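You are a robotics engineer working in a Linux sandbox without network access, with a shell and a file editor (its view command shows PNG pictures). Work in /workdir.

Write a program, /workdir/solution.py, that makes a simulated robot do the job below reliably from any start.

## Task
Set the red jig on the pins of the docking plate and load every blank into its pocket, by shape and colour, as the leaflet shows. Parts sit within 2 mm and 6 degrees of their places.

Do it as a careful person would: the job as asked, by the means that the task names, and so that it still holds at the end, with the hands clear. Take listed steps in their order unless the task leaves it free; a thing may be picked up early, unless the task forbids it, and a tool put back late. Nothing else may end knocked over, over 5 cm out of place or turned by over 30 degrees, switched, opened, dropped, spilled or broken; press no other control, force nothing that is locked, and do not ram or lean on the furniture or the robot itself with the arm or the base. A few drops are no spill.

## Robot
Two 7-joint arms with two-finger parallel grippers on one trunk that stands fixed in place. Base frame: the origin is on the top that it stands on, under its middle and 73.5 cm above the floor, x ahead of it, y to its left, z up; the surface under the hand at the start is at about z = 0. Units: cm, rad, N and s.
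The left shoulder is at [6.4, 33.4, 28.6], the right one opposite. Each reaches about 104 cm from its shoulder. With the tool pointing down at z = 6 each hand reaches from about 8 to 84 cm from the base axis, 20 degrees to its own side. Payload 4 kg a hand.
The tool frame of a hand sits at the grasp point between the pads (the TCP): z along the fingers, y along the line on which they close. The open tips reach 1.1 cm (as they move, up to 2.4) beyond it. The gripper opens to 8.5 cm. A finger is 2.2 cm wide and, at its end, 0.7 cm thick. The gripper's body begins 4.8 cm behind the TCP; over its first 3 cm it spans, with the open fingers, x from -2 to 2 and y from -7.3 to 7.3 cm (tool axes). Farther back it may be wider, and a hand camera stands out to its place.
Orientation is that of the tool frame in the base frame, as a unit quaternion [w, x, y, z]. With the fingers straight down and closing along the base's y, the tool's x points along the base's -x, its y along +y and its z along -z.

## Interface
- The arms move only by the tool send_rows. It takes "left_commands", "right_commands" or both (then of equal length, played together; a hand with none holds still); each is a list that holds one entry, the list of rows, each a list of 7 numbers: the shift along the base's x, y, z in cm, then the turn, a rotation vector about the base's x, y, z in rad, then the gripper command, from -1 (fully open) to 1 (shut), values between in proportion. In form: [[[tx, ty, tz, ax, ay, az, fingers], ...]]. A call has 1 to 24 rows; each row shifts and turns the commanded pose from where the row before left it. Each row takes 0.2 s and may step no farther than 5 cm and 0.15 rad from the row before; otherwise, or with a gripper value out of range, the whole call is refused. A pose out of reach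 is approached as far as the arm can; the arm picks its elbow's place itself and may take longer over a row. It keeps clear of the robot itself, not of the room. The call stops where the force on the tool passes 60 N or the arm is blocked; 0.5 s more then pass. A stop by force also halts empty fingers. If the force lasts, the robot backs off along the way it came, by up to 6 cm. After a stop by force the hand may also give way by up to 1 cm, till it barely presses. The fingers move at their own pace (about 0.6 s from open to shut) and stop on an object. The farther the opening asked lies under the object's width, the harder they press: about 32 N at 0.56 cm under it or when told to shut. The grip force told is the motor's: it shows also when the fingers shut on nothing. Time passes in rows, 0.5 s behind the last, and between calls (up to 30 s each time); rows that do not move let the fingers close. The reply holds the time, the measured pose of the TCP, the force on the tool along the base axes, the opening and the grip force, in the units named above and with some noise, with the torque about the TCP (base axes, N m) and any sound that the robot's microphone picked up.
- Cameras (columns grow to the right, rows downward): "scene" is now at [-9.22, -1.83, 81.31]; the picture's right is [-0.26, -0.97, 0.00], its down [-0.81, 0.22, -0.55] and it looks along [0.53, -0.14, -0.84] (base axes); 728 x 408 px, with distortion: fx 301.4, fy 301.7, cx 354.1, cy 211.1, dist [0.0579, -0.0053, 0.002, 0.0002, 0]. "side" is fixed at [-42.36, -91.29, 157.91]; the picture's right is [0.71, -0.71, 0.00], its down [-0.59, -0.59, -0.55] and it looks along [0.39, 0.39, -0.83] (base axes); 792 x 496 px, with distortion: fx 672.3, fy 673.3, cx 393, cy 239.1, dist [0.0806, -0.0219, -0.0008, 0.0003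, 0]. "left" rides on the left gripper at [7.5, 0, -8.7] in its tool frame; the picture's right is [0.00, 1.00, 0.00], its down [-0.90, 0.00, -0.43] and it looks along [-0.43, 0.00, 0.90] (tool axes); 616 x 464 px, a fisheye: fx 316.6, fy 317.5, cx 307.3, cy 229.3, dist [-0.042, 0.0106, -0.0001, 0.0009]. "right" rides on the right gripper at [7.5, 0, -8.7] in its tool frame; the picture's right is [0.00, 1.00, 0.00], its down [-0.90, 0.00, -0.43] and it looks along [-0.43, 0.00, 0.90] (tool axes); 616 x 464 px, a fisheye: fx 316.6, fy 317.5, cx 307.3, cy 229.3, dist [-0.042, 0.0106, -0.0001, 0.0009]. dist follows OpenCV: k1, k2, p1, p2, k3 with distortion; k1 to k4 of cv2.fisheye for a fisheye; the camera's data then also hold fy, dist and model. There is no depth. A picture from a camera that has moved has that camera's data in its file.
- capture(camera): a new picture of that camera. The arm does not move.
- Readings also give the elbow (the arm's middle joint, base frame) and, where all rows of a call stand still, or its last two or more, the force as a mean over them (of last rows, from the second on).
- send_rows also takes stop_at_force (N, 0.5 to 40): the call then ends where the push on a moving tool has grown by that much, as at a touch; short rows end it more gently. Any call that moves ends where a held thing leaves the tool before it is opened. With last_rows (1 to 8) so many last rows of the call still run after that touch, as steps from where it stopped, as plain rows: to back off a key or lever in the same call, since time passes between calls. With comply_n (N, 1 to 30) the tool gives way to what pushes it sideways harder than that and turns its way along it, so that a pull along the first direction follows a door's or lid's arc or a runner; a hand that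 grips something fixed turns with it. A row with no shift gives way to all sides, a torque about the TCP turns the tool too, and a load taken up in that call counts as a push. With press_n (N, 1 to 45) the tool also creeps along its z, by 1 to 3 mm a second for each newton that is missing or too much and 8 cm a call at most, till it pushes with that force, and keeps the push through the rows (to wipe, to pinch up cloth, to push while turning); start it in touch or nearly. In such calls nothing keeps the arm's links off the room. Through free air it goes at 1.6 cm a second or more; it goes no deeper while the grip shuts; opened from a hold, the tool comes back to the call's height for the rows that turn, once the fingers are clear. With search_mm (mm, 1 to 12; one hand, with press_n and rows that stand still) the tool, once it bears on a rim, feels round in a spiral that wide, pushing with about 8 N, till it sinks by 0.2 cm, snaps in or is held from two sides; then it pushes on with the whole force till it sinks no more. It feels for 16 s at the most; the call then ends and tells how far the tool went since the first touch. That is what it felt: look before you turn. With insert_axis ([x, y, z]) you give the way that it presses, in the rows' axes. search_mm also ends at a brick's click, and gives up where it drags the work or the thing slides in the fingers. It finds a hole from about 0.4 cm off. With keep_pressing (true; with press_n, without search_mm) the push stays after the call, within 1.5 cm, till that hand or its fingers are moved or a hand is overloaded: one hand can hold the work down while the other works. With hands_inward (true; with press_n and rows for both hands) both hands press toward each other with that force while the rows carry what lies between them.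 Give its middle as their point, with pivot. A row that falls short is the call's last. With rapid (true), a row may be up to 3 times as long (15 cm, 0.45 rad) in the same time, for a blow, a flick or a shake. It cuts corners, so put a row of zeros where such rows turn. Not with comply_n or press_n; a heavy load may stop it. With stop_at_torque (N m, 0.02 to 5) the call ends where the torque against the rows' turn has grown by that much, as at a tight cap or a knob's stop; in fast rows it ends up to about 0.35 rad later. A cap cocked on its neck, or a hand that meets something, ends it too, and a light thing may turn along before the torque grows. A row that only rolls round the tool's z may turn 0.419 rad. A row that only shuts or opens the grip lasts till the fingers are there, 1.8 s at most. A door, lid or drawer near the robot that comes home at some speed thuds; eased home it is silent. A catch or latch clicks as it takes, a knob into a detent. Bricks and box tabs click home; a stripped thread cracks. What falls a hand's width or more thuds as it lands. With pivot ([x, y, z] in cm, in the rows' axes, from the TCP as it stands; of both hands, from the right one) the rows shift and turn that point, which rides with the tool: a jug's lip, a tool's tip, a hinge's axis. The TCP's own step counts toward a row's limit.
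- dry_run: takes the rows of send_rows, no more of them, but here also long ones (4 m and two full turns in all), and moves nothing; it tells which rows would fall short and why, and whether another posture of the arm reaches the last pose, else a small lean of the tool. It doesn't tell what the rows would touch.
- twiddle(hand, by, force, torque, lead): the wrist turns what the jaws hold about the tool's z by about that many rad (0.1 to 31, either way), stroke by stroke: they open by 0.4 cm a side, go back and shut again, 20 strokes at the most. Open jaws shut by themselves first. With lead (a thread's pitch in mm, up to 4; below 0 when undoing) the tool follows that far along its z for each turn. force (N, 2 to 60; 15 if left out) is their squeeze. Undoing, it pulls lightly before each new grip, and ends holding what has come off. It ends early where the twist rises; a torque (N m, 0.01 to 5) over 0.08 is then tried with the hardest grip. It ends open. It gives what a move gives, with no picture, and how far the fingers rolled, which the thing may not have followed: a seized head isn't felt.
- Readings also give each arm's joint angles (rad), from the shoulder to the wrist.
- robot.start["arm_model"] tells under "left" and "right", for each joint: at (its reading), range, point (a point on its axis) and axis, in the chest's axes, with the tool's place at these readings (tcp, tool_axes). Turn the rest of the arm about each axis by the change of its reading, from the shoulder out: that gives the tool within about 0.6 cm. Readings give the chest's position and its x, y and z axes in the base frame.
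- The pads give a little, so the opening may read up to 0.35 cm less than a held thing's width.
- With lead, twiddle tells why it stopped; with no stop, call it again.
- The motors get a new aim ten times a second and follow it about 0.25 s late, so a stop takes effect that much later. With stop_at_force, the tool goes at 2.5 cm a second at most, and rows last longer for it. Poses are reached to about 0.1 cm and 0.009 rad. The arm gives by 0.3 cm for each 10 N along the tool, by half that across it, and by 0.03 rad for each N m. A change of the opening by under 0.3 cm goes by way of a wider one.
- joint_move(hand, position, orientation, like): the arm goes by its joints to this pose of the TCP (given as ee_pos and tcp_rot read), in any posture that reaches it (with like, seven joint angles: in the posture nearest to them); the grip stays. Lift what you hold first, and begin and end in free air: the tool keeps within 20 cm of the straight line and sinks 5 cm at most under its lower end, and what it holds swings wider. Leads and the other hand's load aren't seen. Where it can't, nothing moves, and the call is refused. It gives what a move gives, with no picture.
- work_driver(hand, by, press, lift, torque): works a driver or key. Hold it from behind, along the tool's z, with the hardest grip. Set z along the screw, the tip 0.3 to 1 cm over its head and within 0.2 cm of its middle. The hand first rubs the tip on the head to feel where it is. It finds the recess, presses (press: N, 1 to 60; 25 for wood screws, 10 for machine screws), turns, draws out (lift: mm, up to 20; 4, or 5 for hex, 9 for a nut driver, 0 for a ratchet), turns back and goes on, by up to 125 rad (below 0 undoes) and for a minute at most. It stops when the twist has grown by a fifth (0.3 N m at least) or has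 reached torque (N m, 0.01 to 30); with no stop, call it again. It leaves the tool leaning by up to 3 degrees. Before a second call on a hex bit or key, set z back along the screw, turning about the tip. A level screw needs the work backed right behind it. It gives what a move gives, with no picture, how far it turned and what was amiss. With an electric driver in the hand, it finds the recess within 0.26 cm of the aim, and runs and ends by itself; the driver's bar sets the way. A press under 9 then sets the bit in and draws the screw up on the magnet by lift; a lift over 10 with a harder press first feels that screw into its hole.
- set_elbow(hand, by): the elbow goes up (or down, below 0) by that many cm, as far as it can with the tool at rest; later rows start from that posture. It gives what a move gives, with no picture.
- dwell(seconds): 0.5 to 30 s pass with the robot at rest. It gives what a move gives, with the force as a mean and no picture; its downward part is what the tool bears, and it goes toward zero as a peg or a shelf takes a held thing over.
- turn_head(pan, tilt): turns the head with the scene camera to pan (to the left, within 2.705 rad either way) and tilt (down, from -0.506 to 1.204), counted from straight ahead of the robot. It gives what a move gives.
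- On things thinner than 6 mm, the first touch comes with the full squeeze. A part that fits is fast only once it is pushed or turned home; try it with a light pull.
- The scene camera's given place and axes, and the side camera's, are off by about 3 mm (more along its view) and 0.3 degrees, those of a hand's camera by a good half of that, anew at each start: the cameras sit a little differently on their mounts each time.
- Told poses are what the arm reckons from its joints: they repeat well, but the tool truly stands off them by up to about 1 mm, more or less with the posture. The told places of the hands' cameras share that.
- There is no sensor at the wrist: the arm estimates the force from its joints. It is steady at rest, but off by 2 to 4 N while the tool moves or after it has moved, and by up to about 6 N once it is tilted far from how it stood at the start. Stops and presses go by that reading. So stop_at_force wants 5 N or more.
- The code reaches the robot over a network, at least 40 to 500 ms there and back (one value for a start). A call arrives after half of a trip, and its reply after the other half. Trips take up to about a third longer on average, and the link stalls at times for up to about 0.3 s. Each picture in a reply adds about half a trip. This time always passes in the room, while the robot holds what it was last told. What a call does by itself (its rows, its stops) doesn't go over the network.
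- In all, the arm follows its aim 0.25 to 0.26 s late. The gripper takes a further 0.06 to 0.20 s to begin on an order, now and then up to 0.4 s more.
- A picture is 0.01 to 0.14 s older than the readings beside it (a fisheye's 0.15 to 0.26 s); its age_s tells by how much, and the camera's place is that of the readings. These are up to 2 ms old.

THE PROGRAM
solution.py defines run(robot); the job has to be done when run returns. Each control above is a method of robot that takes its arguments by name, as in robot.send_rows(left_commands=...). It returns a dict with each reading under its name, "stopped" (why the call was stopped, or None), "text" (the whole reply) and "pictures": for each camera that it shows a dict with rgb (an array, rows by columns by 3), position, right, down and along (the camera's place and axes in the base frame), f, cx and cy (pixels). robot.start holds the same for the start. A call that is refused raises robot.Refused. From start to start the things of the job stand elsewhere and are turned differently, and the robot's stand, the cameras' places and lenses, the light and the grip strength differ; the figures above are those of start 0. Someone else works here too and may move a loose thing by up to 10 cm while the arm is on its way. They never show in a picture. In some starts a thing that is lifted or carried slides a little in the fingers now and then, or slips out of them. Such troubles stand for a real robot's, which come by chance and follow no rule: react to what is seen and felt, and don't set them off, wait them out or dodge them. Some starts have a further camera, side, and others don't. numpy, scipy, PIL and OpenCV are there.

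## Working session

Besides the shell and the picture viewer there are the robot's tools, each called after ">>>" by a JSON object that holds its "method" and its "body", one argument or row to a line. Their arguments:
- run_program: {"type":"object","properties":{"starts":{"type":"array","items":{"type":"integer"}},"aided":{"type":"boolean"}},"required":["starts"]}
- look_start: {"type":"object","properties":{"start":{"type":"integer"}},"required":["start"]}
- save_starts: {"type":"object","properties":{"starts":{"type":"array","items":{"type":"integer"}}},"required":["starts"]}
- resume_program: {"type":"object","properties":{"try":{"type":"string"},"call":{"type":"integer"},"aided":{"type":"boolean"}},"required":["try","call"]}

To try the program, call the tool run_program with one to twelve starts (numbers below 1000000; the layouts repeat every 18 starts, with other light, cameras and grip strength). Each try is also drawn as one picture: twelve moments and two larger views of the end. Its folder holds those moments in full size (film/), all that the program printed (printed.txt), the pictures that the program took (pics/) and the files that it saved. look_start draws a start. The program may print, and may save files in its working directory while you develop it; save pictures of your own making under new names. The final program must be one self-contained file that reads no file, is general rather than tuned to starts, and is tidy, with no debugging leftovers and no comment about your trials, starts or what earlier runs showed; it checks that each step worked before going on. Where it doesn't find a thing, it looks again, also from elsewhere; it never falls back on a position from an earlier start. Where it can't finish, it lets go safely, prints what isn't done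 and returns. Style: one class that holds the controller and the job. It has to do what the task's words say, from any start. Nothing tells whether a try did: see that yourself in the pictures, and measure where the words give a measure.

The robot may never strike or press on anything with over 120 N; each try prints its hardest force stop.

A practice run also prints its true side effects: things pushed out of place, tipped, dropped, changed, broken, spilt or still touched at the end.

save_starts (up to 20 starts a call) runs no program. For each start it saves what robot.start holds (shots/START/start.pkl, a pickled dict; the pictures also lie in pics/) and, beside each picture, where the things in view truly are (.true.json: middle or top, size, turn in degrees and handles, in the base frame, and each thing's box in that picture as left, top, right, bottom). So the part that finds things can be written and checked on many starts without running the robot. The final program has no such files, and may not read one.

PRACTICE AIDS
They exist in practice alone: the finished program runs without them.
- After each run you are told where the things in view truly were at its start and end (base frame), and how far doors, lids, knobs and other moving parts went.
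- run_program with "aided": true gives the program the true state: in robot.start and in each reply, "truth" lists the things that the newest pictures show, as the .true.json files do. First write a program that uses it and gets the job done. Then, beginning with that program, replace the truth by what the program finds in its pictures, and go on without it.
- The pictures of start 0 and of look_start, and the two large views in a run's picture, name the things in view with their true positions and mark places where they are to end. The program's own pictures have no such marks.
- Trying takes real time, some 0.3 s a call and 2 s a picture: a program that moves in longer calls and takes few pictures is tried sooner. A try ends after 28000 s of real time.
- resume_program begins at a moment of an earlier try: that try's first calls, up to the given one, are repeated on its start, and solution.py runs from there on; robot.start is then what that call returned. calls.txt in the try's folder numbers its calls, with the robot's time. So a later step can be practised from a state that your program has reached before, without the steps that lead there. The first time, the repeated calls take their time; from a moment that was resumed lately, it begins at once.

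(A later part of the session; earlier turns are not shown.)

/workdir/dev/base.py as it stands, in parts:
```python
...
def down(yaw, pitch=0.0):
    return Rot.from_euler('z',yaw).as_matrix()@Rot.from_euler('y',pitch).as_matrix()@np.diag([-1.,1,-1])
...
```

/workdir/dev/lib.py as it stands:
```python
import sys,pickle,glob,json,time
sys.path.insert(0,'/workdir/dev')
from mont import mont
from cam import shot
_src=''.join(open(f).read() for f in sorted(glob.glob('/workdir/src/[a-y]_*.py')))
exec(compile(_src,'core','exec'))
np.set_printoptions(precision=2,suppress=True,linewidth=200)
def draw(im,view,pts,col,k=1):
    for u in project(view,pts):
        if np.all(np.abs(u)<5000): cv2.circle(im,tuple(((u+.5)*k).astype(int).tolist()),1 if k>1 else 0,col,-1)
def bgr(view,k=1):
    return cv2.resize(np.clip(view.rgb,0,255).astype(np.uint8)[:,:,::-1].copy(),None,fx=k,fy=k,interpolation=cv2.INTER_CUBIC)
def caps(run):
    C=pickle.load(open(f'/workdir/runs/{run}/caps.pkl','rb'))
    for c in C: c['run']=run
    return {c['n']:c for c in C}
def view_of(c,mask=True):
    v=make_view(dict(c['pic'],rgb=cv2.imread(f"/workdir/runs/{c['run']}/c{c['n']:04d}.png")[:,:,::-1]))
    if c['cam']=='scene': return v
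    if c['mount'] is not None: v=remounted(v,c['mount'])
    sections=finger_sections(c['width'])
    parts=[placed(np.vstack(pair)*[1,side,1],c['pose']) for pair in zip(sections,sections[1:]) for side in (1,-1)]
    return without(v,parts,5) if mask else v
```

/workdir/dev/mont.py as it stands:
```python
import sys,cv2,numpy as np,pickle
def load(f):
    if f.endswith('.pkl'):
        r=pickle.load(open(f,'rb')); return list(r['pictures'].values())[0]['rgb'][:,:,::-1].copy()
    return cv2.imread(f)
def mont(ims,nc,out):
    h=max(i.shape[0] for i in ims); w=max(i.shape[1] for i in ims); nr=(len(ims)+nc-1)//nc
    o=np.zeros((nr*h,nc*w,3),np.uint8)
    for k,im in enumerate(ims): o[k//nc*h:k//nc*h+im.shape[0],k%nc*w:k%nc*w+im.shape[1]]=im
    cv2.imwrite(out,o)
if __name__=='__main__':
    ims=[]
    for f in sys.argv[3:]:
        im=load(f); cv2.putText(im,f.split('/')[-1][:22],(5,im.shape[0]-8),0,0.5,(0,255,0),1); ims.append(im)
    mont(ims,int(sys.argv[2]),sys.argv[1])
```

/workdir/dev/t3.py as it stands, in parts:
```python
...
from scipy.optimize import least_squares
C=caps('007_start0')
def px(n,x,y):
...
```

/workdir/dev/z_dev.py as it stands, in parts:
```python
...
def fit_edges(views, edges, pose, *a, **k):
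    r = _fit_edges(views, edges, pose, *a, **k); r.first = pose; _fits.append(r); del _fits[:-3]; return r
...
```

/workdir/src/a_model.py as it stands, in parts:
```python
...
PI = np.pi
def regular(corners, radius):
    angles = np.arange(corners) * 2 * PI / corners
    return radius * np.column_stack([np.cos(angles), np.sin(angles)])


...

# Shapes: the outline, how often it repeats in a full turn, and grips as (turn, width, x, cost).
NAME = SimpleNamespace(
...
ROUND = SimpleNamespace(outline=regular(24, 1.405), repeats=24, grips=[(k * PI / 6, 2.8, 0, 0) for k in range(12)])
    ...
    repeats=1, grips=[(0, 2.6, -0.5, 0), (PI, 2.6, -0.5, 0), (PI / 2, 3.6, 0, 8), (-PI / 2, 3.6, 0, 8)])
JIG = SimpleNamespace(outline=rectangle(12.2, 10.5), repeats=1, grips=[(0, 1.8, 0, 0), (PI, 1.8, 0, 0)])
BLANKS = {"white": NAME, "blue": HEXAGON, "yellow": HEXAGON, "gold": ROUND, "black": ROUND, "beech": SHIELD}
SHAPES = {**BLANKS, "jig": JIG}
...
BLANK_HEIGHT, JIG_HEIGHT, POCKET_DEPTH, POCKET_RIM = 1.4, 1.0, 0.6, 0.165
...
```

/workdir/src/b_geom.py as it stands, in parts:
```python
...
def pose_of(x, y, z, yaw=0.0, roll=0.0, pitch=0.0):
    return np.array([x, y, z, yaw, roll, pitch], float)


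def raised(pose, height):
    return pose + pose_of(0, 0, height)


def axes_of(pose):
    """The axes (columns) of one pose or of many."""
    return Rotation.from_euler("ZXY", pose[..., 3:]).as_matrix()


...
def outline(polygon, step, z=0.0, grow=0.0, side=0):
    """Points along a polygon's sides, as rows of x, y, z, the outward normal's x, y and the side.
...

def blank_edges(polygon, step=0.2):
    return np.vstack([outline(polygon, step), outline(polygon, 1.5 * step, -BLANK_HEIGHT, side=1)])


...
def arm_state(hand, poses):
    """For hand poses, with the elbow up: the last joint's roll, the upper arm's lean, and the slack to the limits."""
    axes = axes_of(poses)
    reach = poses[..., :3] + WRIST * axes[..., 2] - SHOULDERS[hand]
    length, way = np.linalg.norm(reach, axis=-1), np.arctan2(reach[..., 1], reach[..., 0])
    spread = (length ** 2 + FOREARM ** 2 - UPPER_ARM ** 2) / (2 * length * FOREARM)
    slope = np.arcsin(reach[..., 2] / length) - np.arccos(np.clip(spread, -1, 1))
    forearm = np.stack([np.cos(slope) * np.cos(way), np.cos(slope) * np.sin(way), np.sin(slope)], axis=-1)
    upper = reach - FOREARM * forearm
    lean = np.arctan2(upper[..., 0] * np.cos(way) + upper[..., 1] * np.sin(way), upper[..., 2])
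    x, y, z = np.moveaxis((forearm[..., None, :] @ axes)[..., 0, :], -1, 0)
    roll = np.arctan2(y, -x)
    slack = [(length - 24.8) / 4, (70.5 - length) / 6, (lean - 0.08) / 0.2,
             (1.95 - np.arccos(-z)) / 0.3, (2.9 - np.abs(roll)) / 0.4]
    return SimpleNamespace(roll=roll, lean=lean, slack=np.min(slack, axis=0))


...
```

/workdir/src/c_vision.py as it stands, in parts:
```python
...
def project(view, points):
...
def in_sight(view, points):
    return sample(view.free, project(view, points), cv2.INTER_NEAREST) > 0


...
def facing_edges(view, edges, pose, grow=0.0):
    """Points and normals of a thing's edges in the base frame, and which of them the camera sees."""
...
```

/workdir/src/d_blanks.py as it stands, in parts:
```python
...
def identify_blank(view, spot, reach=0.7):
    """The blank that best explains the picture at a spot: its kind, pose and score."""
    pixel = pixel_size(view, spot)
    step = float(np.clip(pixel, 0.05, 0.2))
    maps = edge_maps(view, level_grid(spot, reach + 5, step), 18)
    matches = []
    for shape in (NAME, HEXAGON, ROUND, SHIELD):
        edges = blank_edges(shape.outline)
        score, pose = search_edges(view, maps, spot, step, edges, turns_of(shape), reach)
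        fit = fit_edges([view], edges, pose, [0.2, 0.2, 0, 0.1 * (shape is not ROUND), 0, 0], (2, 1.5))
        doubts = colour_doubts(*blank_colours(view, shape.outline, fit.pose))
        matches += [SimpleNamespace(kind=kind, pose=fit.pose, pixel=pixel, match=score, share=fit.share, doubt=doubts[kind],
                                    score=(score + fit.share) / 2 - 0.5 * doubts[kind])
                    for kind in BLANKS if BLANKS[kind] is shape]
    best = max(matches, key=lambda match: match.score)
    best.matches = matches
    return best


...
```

```bash
cd /workdir && cat > dev/t6.py <<'E'
from lib import *
for run in sys.argv[1:]:
    for n,c in caps(run).items():
        if 'aim' not in c['stack'] or c['load'][0]=='jig': continue
        kind,pose=c['load']; v=view_of(c); shape=SHAPES[kind]
        tr=''
        if c['truth']:
            t=min([t for t in c['truth'] if t['name'].startswith(kind)],key=lambda t:np.hypot(*(np.array(t['centre'][:2])-pose[:2])))
            tr='%5.2f'%(t['centre'][2]+0.7-pose[2])
        out=[]
        for zf,reach,dz in ((0.04,(7,4,2),0),(0.3,(7,4,2),0),(0.3,(10,7,4,2,2),0),(0.15,(7,4,2),-0.4)):
            f=fit_edges([v],blank_edges(shape.outline,0.1),raised(pose,dz),[0.1,0.1,zf,0.01*(shape is not ROUND),0,0],reach)
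            d=(f.pose-pose)[:3]@axes_of(c['pose'])
            out.append('%5.2f %5.2f %5.2f s%.2f'%(*d,f.share))
        print(run[-3:],n,kind[:4],'%5.2f'%c['pose'][5],tr,' | '.join(out))
E
python dev/t6.py 009_start9 009_start5 009_start16
```

```text
rt9 52 whit  0.00 -0.40 -0.08  0.02 -0.04 s0.61 |  0.12  0.04 -0.38 s0.99 |  0.12  0.04 -0.38 s0.97 |  0.14  0.05 -0.41 s0.96
rt9 65 whit  0.00  0.01 -0.00  0.08 -0.02 s0.80 |  0.12  0.08 -0.19 s0.97 |  0.11  0.08 -0.18 s0.99 |  0.15  0.08 -0.25 s0.97
rt9 80 whit -0.00 -0.03 -0.16  0.08 -0.05 s0.93 | -0.09  0.07 -0.15 s0.95 | -0.09  0.07 -0.15 s0.96 | -0.07  0.07 -0.19 s0.95
rt9 106 whit -0.17  0.03 -0.04  0.05 -0.00 s0.92 | -0.03  0.06 -0.02 s0.85 |  0.03  0.04 -0.18 s1.00 |  0.06  0.04 -0.22 s1.00
rt9 119 blue  0.00  0.06  0.11  0.11 -0.01 s0.80 |  0.15  0.10 -0.09 s0.87 |  0.15  0.09 -0.08 s0.90 |  0.04 -0.24 -0.23 s0.53
rt9 227 yell  0.01 -0.00 -0.01 -0.04  0.02 s1.00 | -0.05 -0.04  0.09 s1.00 | -0.05 -0.04  0.09 s1.00 |  0.01 -0.05 -0.01 s0.94
rt9 372 blue  0.17 -0.01  0.03  0.10  0.02 s0.81 | -0.05  0.09  0.17 s0.93 | -0.04  0.09  0.15 s0.93 |  0.12  0.08 -0.17 s0.97
rt9 385 gold -0.17 -0.28 -0.10 -0.10  0.01 s0.42 | -0.15 -0.06  0.16 s0.38 | -0.04 -0.06 -0.50 s0.97 | -0.03 -0.06 -0.50 s0.99
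rt9 400 blac -0.17 -0.01 -0.11 -0.06 -0.02 s0.81 | -0.04 -0.07 -0.14 s0.83 | -0.03 -0.07 -0.14 s0.83 |  0.00 -0.05 -0.29 s0.81
rt9 416 gold  0.78  0.01  0.02  0.05  0.03 s0.88 | -0.08  0.05  0.16 s0.88 | -0.08  0.05  0.16 s0.90 |  0.19  0.05 -0.19 s0.88
rt9 449 blac -0.35 -0.03 -0.04 -0.10 -0.05 s0.89 |  0.03 -0.10 -0.17 s0.94 |  0.03 -0.10 -0.17 s0.93 |  0.07 -0.11 -0.32 s0.84
rt5 60 whit  0.00 -0.07  0.03 -0.09 -0.00 s0.91 |  0.03 -0.09 -0.00 s0.93 |  0.03 -0.09 -0.00 s0.93 |  0.13 -0.12 -0.22 s0.91
rt5 72 whit  0.00 -0.05 -0.05 -0.08 -0.01 s0.92 | -0.04 -0.07 -0.02 s0.92 | -0.04 -0.06 -0.03 s0.96 | -0.01 -0.06 -0.07 s0.93
rt5 95 whit  0.00  0.03 -0.09 -0.08  0.02 s0.94 | -0.12 -0.07  0.05 s0.91 | -0.12 -0.07  0.05 s0.90 | -0.07 -0.07 -0.02 s0.96
rt5 115 whit -0.00  0.02 -0.08 -0.16 -0.01 s0.91 | -0.06 -0.17 -0.04 s0.91 | -0.06 -0.17 -0.04 s0.91 |  0.02 -0.17 -0.24 s0.91
rt5 128 blue  0.00  0.03 -0.04 -0.03 -0.03 s0.80 |  0.09 -0.03 -0.22 s1.00 |  0.09 -0.03 -0.22 s1.00 |  0.12 -0.03 -0.27 s1.00
rt5 142 yell -0.00 -0.01  0.17 -0.11 -0.01 s1.00 |  0.21 -0.11 -0.07 s1.00 |  0.21 -0.11 -0.07 s1.00 |  0.01  0.41 -0.24 s0.60
rt5 154 yell -0.17  0.03 -0.03 -0.01 -0.01 s0.73 |  0.06 -0.02 -0.22 s0.97 |  0.06 -0.02 -0.22 s0.97 |  0.08 -0.02 -0.26 s0.99
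rt5 166 blue -0.00 -0.03  0.05 -0.14 -0.01 s0.77 |  0.12 -0.13 -0.16 s0.87 |  0.12 -0.13 -0.17 s0.92 |  0.16 -0.13 -0.23 s0.93
rt5 178 gold -0.00 -0.07  0.03 -0.15 -0.01 s0.76 |  0.10 -0.14 -0.12 s0.91 |  0.11 -0.14 -0.13 s0.92 |  0.16 -0.14 -0.21 s0.91
rt5 194 blac  0.00  0.03  0.05 -0.10 -0.01 s0.93 |  0.07 -0.10 -0.04 s0.93 |  0.07 -0.10 -0.04 s0.91 |  0.15 -0.10 -0.25 s0.96
rt5 206 gold -0.00 -0.01  0.07 -0.14 -0.01 s0.85 |  0.15 -0.15 -0.12 s0.99 |  0.14 -0.15 -0.12 s0.99 |  0.20 -0.15 -0.20 s0.99
rt5 218 blac -0.35  0.04  0.03 -0.07 -0.02 s0.68 |  0.06 -0.08 -0.06 s0.68 |  0.14 -0.10 -0.09 s0.94 |  0.10 -0.07 -0.12 s0.69
rt5 231 beec  0.00  0.08  0.01 -0.16  0.02 s0.74 | -0.16 -0.15  0.27 s0.88 | -0.16 -0.14  0.34 s0.67 |  0.02 -0.16 -0.17 s0.95
rt5 244 beec  0.00 -0.01  0.06 -0.10 -0.00 s0.96 |  0.07 -0.10 -0.02 s0.97 |  0.07 -0.10 -0.02 s0.94 |  0.12 -0.11 -0.10 s1.00
rt5 257 beec -0.52  0.00  0.01  0.06 -0.06 s0.93 |  0.05  0.06 -0.13 s0.95 | -0.05  0.06  0.46 s0.66 |  0.07  0.06 -0.16 s0.96
t16 57 whit  0.00  0.02  0.06  0.08  0.03 s1.00 |  0.01  0.07  0.12 s0.99 |  0.01  0.07  0.12 s0.99 |  0.06  0.08  0.04 s0.99
t16 70 whit  0.01  0.03 -0.11  0.09  0.02 s0.96 | -0.13  0.08  0.05 s0.96 | -0.13  0.09  0.05 s0.96 | -0.02  0.06 -0.21 s1.00
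t16 82 whit  0.00  0.02 -0.05  0.10  0.03 s1.00 | -0.12  0.10  0.14 s1.00 | -0.12  0.10  0.14 s1.00 | -0.01  0.08 -0.11 s1.00
t16 95 whit -0.35 -0.01  0.15  0.11 -0.05 s0.99 |  0.14  0.11 -0.04 s0.99 |  0.15  0.11 -0.05 s0.99 | -0.06 -0.27 -0.33 s0.22
t16 123 blue  0.00  0.05  0.10  0.09 -0.01 s0.82 |  0.17  0.11 -0.12 s0.94 |  0.17  0.11 -0.12 s0.96 | -0.04 -0.41 -0.29 s0.49
t16 150 yell -0.17 -0.01  0.20  0.08 -0.03 s0.74 |  0.23  0.08 -0.07 s0.81 |  0.16  0.08  0.02 s0.71 | -0.07  0.06 -0.31 s0.37
t16 165 yell -0.17  0.06  0.08  0.10 -0.04 s0.86 |  0.16  0.10 -0.16 s1.00 |  0.16  0.11 -0.16 s1.00 |  0.02 -0.23 -0.21 s0.61
t16 184 blue -0.00 -0.00 -0.07  0.11 -0.03 s0.77 |  0.03  0.14 -0.21 s0.99 |  0.03  0.13 -0.21 s1.00 |  0.06  0.13 -0.26 s1.00
t16 197 gold -0.00 -0.01  0.06  0.10 -0.01 s0.89 |  0.13  0.10 -0.12 s0.96 |  0.13  0.10 -0.12 s0.96 |  0.19  0.09 -0.20 s0.99
t16 210 blac  0.00  0.06  0.12  0.10  0.01 s0.73 |  0.05  0.10  0.10 s0.75 |  0.03  0.10  0.13 s0.74 |  0.05 -0.13 -0.19 s0.26
t16 223 gold  0.00  0.06  0.11  0.12 -0.01 s0.93 |  0.15  0.12 -0.07 s0.94 |  0.15  0.12 -0.07 s0.94 |  0.21  0.11 -0.16 s0.97
t16 238 blac -0.17 -0.01  0.03  0.14 -0.00 s0.66 |  0.04  0.14 -0.02 s0.63 |  0.01  0.15  0.02 s0.67 |  0.12  0.09 -0.14 s0.56
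t16 261 beec -0.36 -0.04 -0.02 -0.02 -0.05 s0.94 |  0.07 -0.03 -0.20 s0.99 |  0.07 -0.03 -0.20 s0.99 |  0.09 -0.03 -0.23 s1.00
t16 273 beec -0.35  0.05  0.09  0.08  0.00 s0.68 | -0.02  0.14  0.24 s0.74 | -0.03  0.08  0.29 s0.74 |  0.11  0.12 -0.14 s0.73
t16 285 beec  0.00 -0.01  0.29 -0.04  0.01 s0.95 |  0.25 -0.04  0.07 s0.93 |  0.25 -0.04  0.07 s0.94 | -0.09 -0.06 -0.42 s0.52
```

```bash
cd /workdir && cat > dev/t7.py <<'E'
from lib import *
ims=[]
for a in sys.argv[1:]:
    run,n=a.split(':'); c=caps(run)[int(n)]
    kind,pose=c['load']; v=view_of(c); shape=SHAPES[kind]; E=blank_edges(shape.outline,0.1)
    f=fit_edges([v],E,pose,[0.1,0.1,0.04,0.01*(shape is not ROUND),0,0],(7,4,2))
    k=4; im=bgr(v,k); pts,_,seen=facing_edges(v,E,f.pose); seen&=in_sight(v,pts)
    draw(im,v,pts[seen][::2],(0,255,0),k)
    u=(project(v,f.pose[:3])*k).astype(int); ims.append(im[u[1]-200:u[1]+260,u[0]-240:u[0]+240])
while len(ims)%3: ims.append(ims[0]*0)
cv2.imwrite('dev/s1.png',np.vstack([np.hstack(ims[i:i+3]) for i in range(0,len(ims),3)]))
E
python dev/t7.py 009_start5:128 009_start16:123 009_start16:165 009_start16:184 009_start5:231 009_start5:206
```

```text
(no output)
```

View /workdir/dev/s1.png

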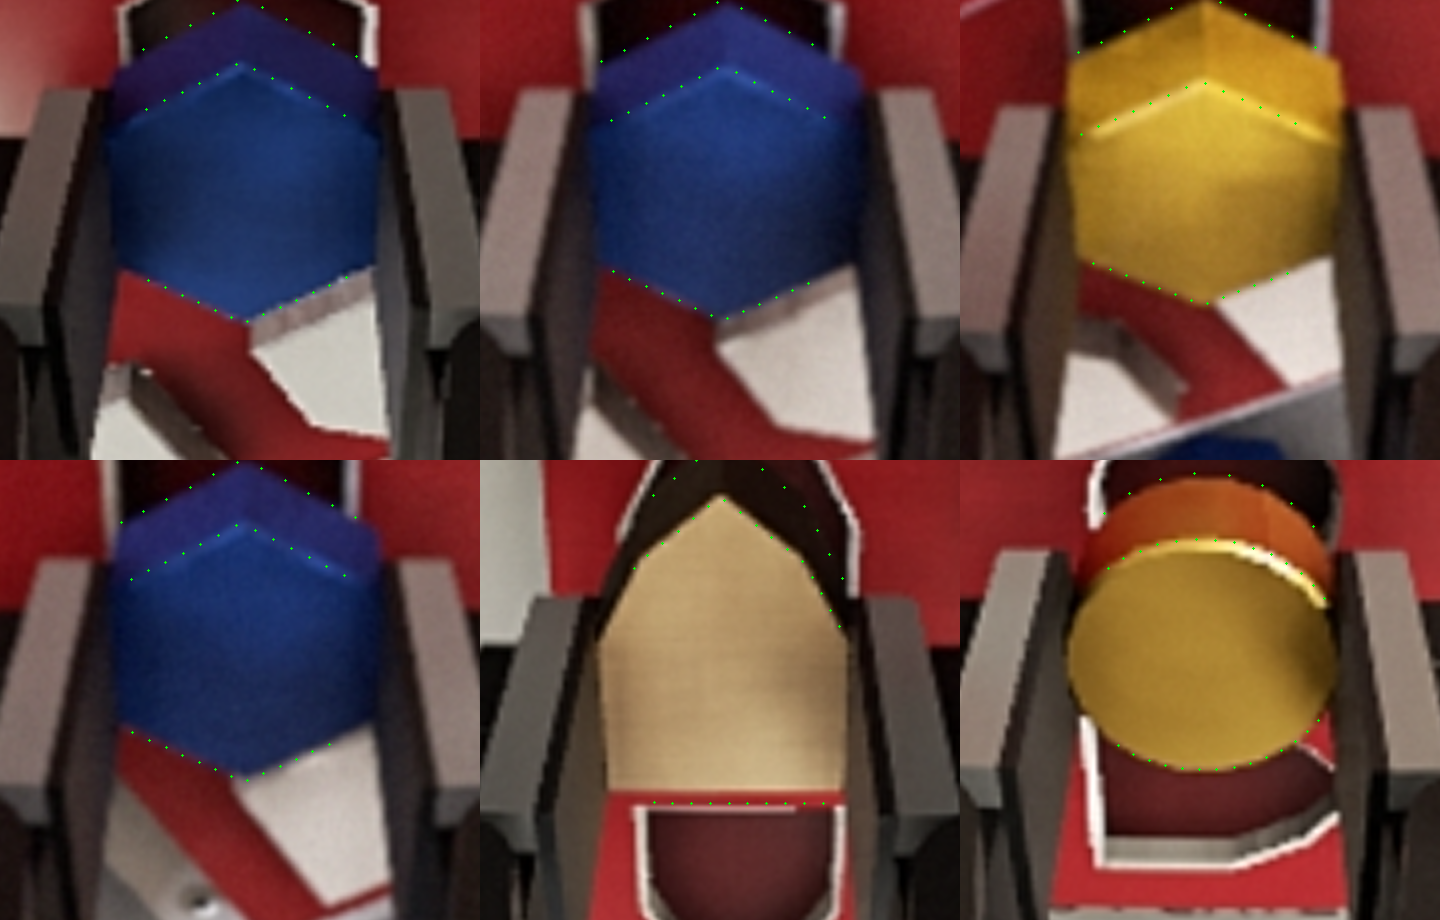

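```bash
cd /workdir && cat > dev/t8.py <<'E'
from lib import *
D={}
for run in ['009_start9','009_start5','009_start16','008_start0','007_start0']:
    try: C=caps(run)
    except Exception as e: print(run,e); continue
    for n,c in C.items():
        if 'aim' not in c['stack'] or c['load'][0]=='jig' or (run,n) in (('009_start9',52),('009_start9',385)): continue
        D.setdefault(c['load'][0],[]).append((view_of(c),c['load'][1],c['pose']))
def edges(p,a,b): return np.vstack([outline(p,0.1,-a),outline(p,0.15,-BLANK_HEIGHT+b,side=1)])
for kind,L in D.items():
    shape=SHAPES[kind]; print(kind,len(L))
    for a,b in ((0,0),(0,0.07),(0,0.14),(0.05,0.05),(0.05,0.1),(0.05,0.16),(0.1,0.1),(0.1,0.16)):
        E=edges(shape.outline,a,b); E[E[:,2]>-0.5,2]=0; E[E[:,2]<-0.5,2]+=a
        R=[]
        for v,pose,h in L:
            p=raised(pose,-a)
            f=fit_edges([v],E,p,[0.1,0.1,0.04,0.01*(shape is not ROUND),0,0],(7,4,2))
            g=fit_edges([v],E,p,[0.1,0.1,0.3,0.01*(shape is not ROUND),0,0],(7,4,2))
            R.append([f.share,((f.pose-p)[:3]@axes_of(h))[0],g.share,(g.pose-p)[2]])
        R=np.array(R); print('  ',a,b,R.mean(0),R.std(0))
E
python dev/t8.py
```

```text
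008_start0 [Errno 2] No such file or directory: '/workdir/runs/008_start0/caps.pkl'
white 15
   0 0 [ 0.92 -0.02  0.93 -0.02] [0.06 0.09 0.06 0.09]
   0 0.07 [ 0.86 -0.05  0.93  0.07] [0.1  0.08 0.07 0.1 ]
   0 0.14 [ 0.82 -0.07  0.91  0.14] [0.12 0.1  0.1  0.11]
   0.05 0.05 [ 0.85 -0.03  0.93  0.15] [0.1  0.09 0.07 0.1 ]
   0.05 0.1 [ 0.84 -0.04  0.91  0.19] [0.12 0.11 0.08 0.11]
   0.05 0.16 [ 0.83 -0.04  0.84  0.17] [0.09 0.11 0.11 0.11]
   0.1 0.1 [ 0.81 -0.    0.87  0.22] [0.09 0.11 0.11 0.11]
   0.1 0.16 [0.73 0.01 0.79 0.2 ] [0.05 0.11 0.11 0.09]
blue 8
   0 0 [ 0.78  0.03  0.93 -0.12] [0.04 0.06 0.04 0.12]
   0 0.07 [ 0.93  0.02  0.94 -0.04] [0.05 0.06 0.03 0.11]
   0 0.14 [ 0.9  -0.    0.93  0.06] [0.11 0.06 0.05 0.1 ]
   0.05 0.05 [0.94 0.03 0.93 0.05] [0.04 0.06 0.05 0.1 ]
   0.05 0.1 [0.94 0.01 0.92 0.13] [0.04 0.06 0.05 0.09]
   0.05 0.16 [0.88 0.   0.93 0.21] [0.04 0.06 0.06 0.09]
   0.1 0.1 [0.86 0.03 0.94 0.24] [0.04 0.06 0.04 0.09]
   0.1 0.16 [0.68 0.04 0.92 0.31] [0.04 0.06 0.05 0.07]
yellow 7
   0 0 [ 0.86  0.1   0.95 -0.07] [0.1  0.09 0.07 0.09]
   0 0.07 [0.95 0.08 0.98 0.02] [0.08 0.1  0.04 0.09]
   0 0.14 [0.93 0.05 0.97 0.13] [0.12 0.1  0.04 0.07]
   0.05 0.05 [0.94 0.1  0.98 0.12] [0.11 0.1  0.04 0.08]
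   0.05 0.1 [0.95 0.07 0.97 0.19] [0.07 0.1  0.04 0.07]
   0.05 0.16 [0.7  0.08 0.93 0.25] [0.06 0.1  0.11 0.07]
   0.1 0.1 [0.7  0.12 0.93 0.29] [0.06 0.1  0.1  0.06]
   0.1 0.16 [0.67 0.13 0.86 0.35] [0.05 0.1  0.19 0.1 ]
black 8
   0 0 [ 0.8   0.05  0.81 -0.04] [0.1  0.1  0.11 0.08]
   0 0.07 [ 0.85  0.04  0.86 -0.03] [0.11 0.1  0.1  0.1 ]
   0 0.14 [0.83 0.02 0.87 0.01] [0.09 0.11 0.09 0.1 ]
   0.05 0.05 [0.86 0.07 0.88 0.01] [0.09 0.1  0.08 0.09]
   0.05 0.1 [0.87 0.05 0.88 0.05] [0.08 0.1  0.08 0.1 ]
   0.05 0.16 [0.83 0.04 0.83 0.08] [0.08 0.11 0.09 0.09]
   0.1 0.1 [0.83 0.08 0.83 0.13] [0.08 0.1  0.1  0.1 ]
   0.1 0.16 [0.75 0.08 0.79 0.14] [0.07 0.1  0.08 0.1 ]
gold 7
   0 0 [ 0.84  0.04  0.93 -0.08] [0.06 0.03 0.04 0.1 ]
   0 0.07 [ 0.94  0.04  0.94 -0.02] [0.04 0.03 0.04 0.08]
   0 0.14 [0.95 0.02 0.95 0.07] [0.04 0.03 0.04 0.05]
   0.05 0.05 [0.95 0.06 0.94 0.06] [0.04 0.03 0.04 0.06]
   0.05 0.1 [0.95 0.04 0.95 0.13] [0.03 0.03 0.04 0.04]
   0.05 0.16 [0.88 0.04 0.95 0.2 ] [0.07 0.03 0.04 0.03]
   0.1 0.1 [0.85 0.07 0.95 0.23] [0.05 0.04 0.04 0.03]
   0.1 0.16 [0.78 0.07 0.93 0.28] [0.05 0.04 0.07 0.05]
beech 9
   0 0 [0.9  0.06 0.92 0.01] [0.1  0.11 0.07 0.14]
   0 0.07 [0.89 0.04 0.9  0.08] [0.15 0.11 0.14 0.1 ]
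   0 0.14 [0.82 0.03 0.87 0.12] [0.14 0.12 0.15 0.06]
   0.05 0.05 [0.89 0.06 0.84 0.16] [0.1  0.11 0.2  0.1 ]
   0.05 0.1 [0.77 0.06 0.85 0.17] [0.08 0.11 0.15 0.06]
   0.05 0.16 [0.73 0.07 0.77 0.16] [0.05 0.1  0.13 0.11]
   0.1 0.1 [0.74 0.1  0.81 0.17] [0.03 0.11 0.09 0.11]
   0.1 0.16 [0.73 0.1  0.75 0.14] [0.04 0.11 0.07 0.13]
```

```bash
cd /workdir && python - <<'E'
import re
p='src/a_model.py'; s=open(p).read()
old=s[s.index('# Shapes: the outline'):s.index('JIG = SimpleNamespace')]
new='''# Shapes: the outline, how often it repeats in a full turn, the bevel at its foot, grips as (turn, width, x, cost).
NAME = SimpleNamespace(
    outline=np.array([(-1.9, -1.3), (1.9, -1.3), (1.9, 0.4), (1.0, 1.3), (-1.9, 1.3)]), repeats=1, bevel=0.0,
    grips=[(0, 2.6, 0, 0), (PI, 2.6, 0, 0), (PI / 2, 3.8, 0, 1.5), (-PI / 2, 3.8, 0, 1.5)])
HEXAGON = SimpleNamespace(
    outline=regular(6, 1.6), repeats=6, bevel=0.09, grips=[(k * PI / 3, 2.8, 0, 0) for k in range(6)])
ROUND = SimpleNamespace(
    outline=regular(24, 1.405), repeats=24, bevel=0.09, grips=[(k * PI / 6, 2.8, 0, 0) for k in range(12)])
SHIELD = SimpleNamespace(
    outline=np.array([(-1.8, -1.3), (0.1, -1.3), (1.1, -0.8), (1.8, 0), (1.1, 0.8), (0.1, 1.3), (-1.8, 1.3)]),
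    repeats=1, bevel=0.02,
    grips=[(0, 2.6, -0.5, 0), (PI, 2.6, -0.5, 0), (PI / 2, 3.6, 0, 8), (-PI / 2, 3.6, 0, 8)])
'''
open(p,'w').write(s.replace(old,new))
p='src/b_geom.py'; s=open(p).read()
s=s.replace('''def blank_edges(polygon, step=0.2):
    return np.vstack([outline(polygon, step), outline(polygon, 1.5 * step, -BLANK_HEIGHT, side=1)])''','''def blank_edges(shape, step=0.2):
    foot = outline(shape.outline, 1.5 * step, shape.bevel - BLANK_HEIGHT, side=1)
    return np.vstack([outline(shape.outline, step), foot])''')
s=s.replace('''    slack = [(length - 24.8) / 4, (70.5 - length) / 6, (lean - 0.08) / 0.2,
             (1.95''','''    slack = [(2.85 - np.abs(way)) / 0.4, (length - 24.8) / 4, (70.5 - length) / 6, (lean - 0.08) / 0.2,
             (1.95''')
open(p,'w').write(s)
p='src/d_blanks.py'; s=open(p).read()
s=s.replace('blank_edges(shape.outline)','blank_edges(shape)')
s+='''

def fit_held_blank(view, kind, pose, hand):
    """A held blank as it is seen; it may lie a little off along the fingers' width, or have slid down."""
    shape, fits = SHAPES[kind], []
    for shift, slide in product((0, -0.15, 0.15), (0, 0.3, 0.55)):
        guess = raised(pose, -slide) + pose_of(*shift * axes_of(hand)[:, 0])
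        freedom = [0.1, 0.1, 0.08 if slide else 0.04, 0.01 * (shape is not ROUND), 0, 0]
        fit = fit_edges([view], blank_edges(shape, 0.1), guess, freedom, (6, 3, 2))
        fits.append((fit.share - 0.3 * slide - 0.1 * abs(shift), fit))
    return max(fits, key=lambda pair: pair[0])[1]
'''
open(p,'w').write(s)
E
grep -n "blank_edges" src/*.py dev/t*.py
cat > dev/t6.py <<'E'
from lib import *
for run in sys.argv[1:]:
    for n,c in caps(run).items():
        if 'aim' not in c['stack'] or c['load'][0]=='jig': continue
        kind,pose=c['load']; v=view_of(c); shape=SHAPES[kind]
        tr=''
        if c['truth']:
            t=min([t for t in c['truth'] if t['name'].startswith(kind)],key=lambda t:np.hypot(*(np.array(t['centre'][:2])-pose[:2])))
            tr='%5.2f'%(t['centre'][2]+0.7-pose[2])
        out=[]
        for f in (fit_edges([v],blank_edges(shape,0.1),pose,[0.1,0.1,0.04,0.01*(shape is not ROUND),0,0],(7,4,2)),fit_held_blank(v,kind,pose,c['pose'])):
            d=(f.pose-pose)[:3]@axes_of(c['pose'])
            out.append('%5.2f %5.2f %5.2f s%.2f'%(*d,f.share))
        print(run[-3:],n,kind[:4],'%5.2f'%c['pose'][5],tr,' | '.join(out))
E
time python dev/t6.py 009_start9 009_start5 009_start16 007_start0
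```

```text
src/b_geom.py:117:def blank_edges(shape, step=0.2):
src/d_blanks.py:85:        edges = blank_edges(shape)
src/d_blanks.py:106:        fit = fit_edges(views, blank_edges(shape), pose, freedom, (8, 6, 4, 3, 2))
src/d_blanks.py:119:        fit = fit_edges([view], blank_edges(shape, 0.1), guess, freedom, (6, 3, 2))
src/e_job.py:423:            fit = fit_edges([view], blank_edges(SHAPES[thing.kind].outline), thing.pose,
src/e_job.py:589:        fit = fit_edges([view], blank_edges(shape.outline, 0.1), pose,
dev/t6.py:12:            f=fit_edges([v],blank_edges(shape.outline,0.1),raised(pose,dz),[0.1,0.1,zf,0.01*(shape is not ROUND),0,0],reach)
dev/t7.py:5:    kind,pose=c['load']; v=view_of(c); shape=SHAPES[kind]; E=blank_edges(shape.outline,0.1)
rt9 52 whit  0.00 -0.40 -0.08  0.02 -0.04 s0.61 |  0.12  0.04 -0.38 s0.97
rt9 65 whit  0.00  0.01 -0.00  0.08 -0.02 s0.80 |  0.16  0.08 -0.25 s0.99
rt9 80 whit -0.00 -0.03 -0.16  0.08 -0.05 s0.93 | -0.16  0.07 -0.05 s0.97
rt9 106 whit -0.17  0.03 -0.04  0.05 -0.00 s0.92 | -0.04  0.05  0.00 s0.99
rt9 119 blue  0.00  0.06  0.07  0.09  0.01 s0.89 |  0.07  0.09  0.01 s0.89
rt9 227 yell  0.01 -0.00 -0.00 -0.04  0.02 s0.71 | -0.07 -0.04  0.01 s0.99
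rt9 372 blue  0.17 -0.01  0.02  0.11  0.02 s0.76 | -0.02  0.08  0.03 s0.99
rt9 385 gold -0.17 -0.28 -0.07 -0.07  0.01 s0.37 | -0.15 -0.06 -0.34 s0.99
rt9 400 blac -0.17 -0.01 -0.13 -0.07  0.01 s0.82 | -0.13 -0.07  0.01 s0.83
rt9 416 gold  0.78  0.01  0.02  0.05  0.03 s0.88 | -0.04  0.05  0.11 s0.90
rt9 449 blac -0.35 -0.03 -0.10 -0.10  0.02 s0.88 | -0.10 -0.10  0.03 s0.93
rt5 60 whit  0.00 -0.07  0.03 -0.09 -0.00 s0.91 |  0.04 -0.09 -0.01 s0.94
rt5 72 whit  0.00 -0.05 -0.05 -0.08 -0.01 s0.92 | -0.05 -0.07 -0.01 s0.92
rt5 95 whit  0.00  0.03 -0.09 -0.08  0.02 s0.94 | -0.09 -0.07  0.02 s0.94
rt5 115 whit -0.00  0.02 -0.08 -0.16 -0.01 s0.91 | -0.08 -0.16 -0.01 s0.91
rt5 128 blue  0.00  0.03 -0.05 -0.02 -0.02 s0.99 | -0.05 -0.02 -0.02 s0.99
rt5 142 yell -0.00 -0.01  0.14 -0.11  0.02 s1.00 |  0.14 -0.11  0.02 s1.00
rt5 154 yell -0.17  0.03 -0.09 -0.01 -0.00 s0.97 | -0.09 -0.01 -0.00 s0.97
rt5 166 blue -0.00 -0.03  0.01 -0.13 -0.01 s0.92 |  0.01 -0.13 -0.01 s0.93
rt5 178 gold -0.00 -0.07  0.02 -0.14 -0.01 s0.89 |  0.02 -0.14 -0.01 s0.92
rt5 194 blac  0.00  0.03  0.03 -0.10  0.01 s0.92 | -0.01 -0.10 -0.01 s0.94
rt5 206 gold -0.00 -0.01  0.06 -0.14 -0.01 s0.99 |  0.06 -0.14 -0.01 s0.99
rt5 218 blac -0.35  0.04  0.05 -0.09 -0.04 s0.87 |  0.06 -0.10  0.03 s0.96
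rt5 231 beec  0.00  0.08  0.01 -0.16  0.01 s0.73 | -0.09 -0.15 -0.00 s0.96
rt5 244 beec  0.00 -0.01  0.05 -0.10  0.00 s1.00 |  0.05 -0.10  0.00 s1.00
rt5 257 beec -0.52  0.00  0.00  0.07 -0.05 s0.95 |  0.00  0.07 -0.05 s0.95
t16 57 whit  0.00  0.02  0.06  0.08  0.03 s1.00 |  0.06  0.09  0.03 s1.00
t16 70 whit  0.01  0.03 -0.11  0.09  0.02 s0.96 | -0.13  0.06 -0.03 s1.00
t16 82 whit  0.00  0.02 -0.05  0.10  0.03 s1.00 | -0.05  0.09  0.03 s1.00
t16 95 whit -0.35 -0.01  0.15  0.11 -0.05 s0.99 |  0.14  0.11 -0.05 s0.99
t16 123 blue  0.00  0.05  0.08  0.11  0.00 s0.93 |  0.08  0.11 -0.00 s0.93
t16 150 yell -0.17 -0.01  0.19  0.08 -0.02 s1.00 |  0.19  0.07 -0.02 s1.00
t16 165 yell -0.17  0.06  0.05  0.11 -0.01 s1.00 |  0.05  0.11 -0.01 s1.00
t16 184 blue -0.00 -0.00 -0.10  0.14 -0.02 s1.00 | -0.10  0.14 -0.02 s1.00
t16 197 gold -0.00 -0.01  0.05  0.10 -0.00 s0.99 |  0.05  0.10 -0.00 s0.99
t16 210 blac  0.00  0.06  0.12  0.10  0.01 s0.79 |  0.14  0.10 -0.01 s0.77
t16 223 gold  0.00  0.06  0.09  0.12  0.01 s0.96 |  0.09  0.12  0.01 s0.94
t16 238 blac -0.17 -0.01  0.05  0.13 -0.02 s0.64 |  0.12  0.15 -0.01 s0.84
t16 261 beec -0.36 -0.04 -0.02 -0.02 -0.05 s0.93 | -0.01 -0.02 -0.07 s0.99
t16 273 beec -0.35  0.05  0.08  0.06  0.00 s0.61 |  0.05  0.12 -0.05 s0.81
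t16 285 beec  0.00 -0.01  0.29 -0.04  0.02 s0.96 |  0.30 -0.04  0.00 s0.95
rt0 61 whit  0.00 -0.00 -0.11 -0.10  0.00 s0.77 | -0.09 -0.08 -0.01 s0.96
rt0 92 whit -0.35 -0.04  0.15 -0.05 -0.08 s0.96 |  0.15 -0.05 -0.08 s0.99
rt0 117 whit  0.00 -0.05  0.07  0.03 -0.02 s0.88 |  0.07  0.02 -0.02 s0.87
rt0 1578 blue -0.01 -0.02  0.06  0.08 -0.01 s0.94 |  0.06  0.08 -0.01 s0.93
rt0 1607 yell -0.17  0.06  0.04  0.09 -0.01 s1.00 |  0.04  0.09 -0.01 s1.00
rt0 1632 yell -0.00 -0.03  0.19  0.08  0.03 s0.89 |  0.19  0.08  0.02 s0.90
rt0 1650 blue  0.01 -0.06  0.01 -0.04 -0.02 s0.93 |  0.01 -0.04 -0.02 s0.94
rt0 1670 gold -0.17  0.03  0.02 -0.06 -0.02 s0.95 |  0.02 -0.06 -0.02 s0.95
rt0 1690 blac -0.52 -0.01  0.10  0.04 -0.06 s1.00 |  0.10  0.04 -0.06 s1.00
rt0 1710 gold  0.01  0.03 -0.00  0.01 -0.01 s0.96 | -0.00  0.01 -0.01 s0.96
rt0 1730 blac -0.00  0.01  0.20  0.09  0.03 s0.92 |  0.22  0.09  0.02 s0.94
rt0 1750 beec  0.00  0.02  0.11  0.19 -0.01 s0.99 |  0.11  0.19 -0.01 s0.99
rt0 1771 beec  0.00 -0.03 -0.13  0.16 -0.00 s0.94 | -0.13  0.16 -0.00 s0.94
rt0 1792 beec -0.17 -0.00  0.09  0.16 -0.03 s0.95 |  0.09  0.16 -0.03 s0.95
rt0 1910 whit -0.00 -0.02 -0.13 -0.09  0.01 s0.87 | -0.13 -0.09  0.01 s0.90
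real	0m3.367s
user	0m3.393s
sys	0m0.141s
```

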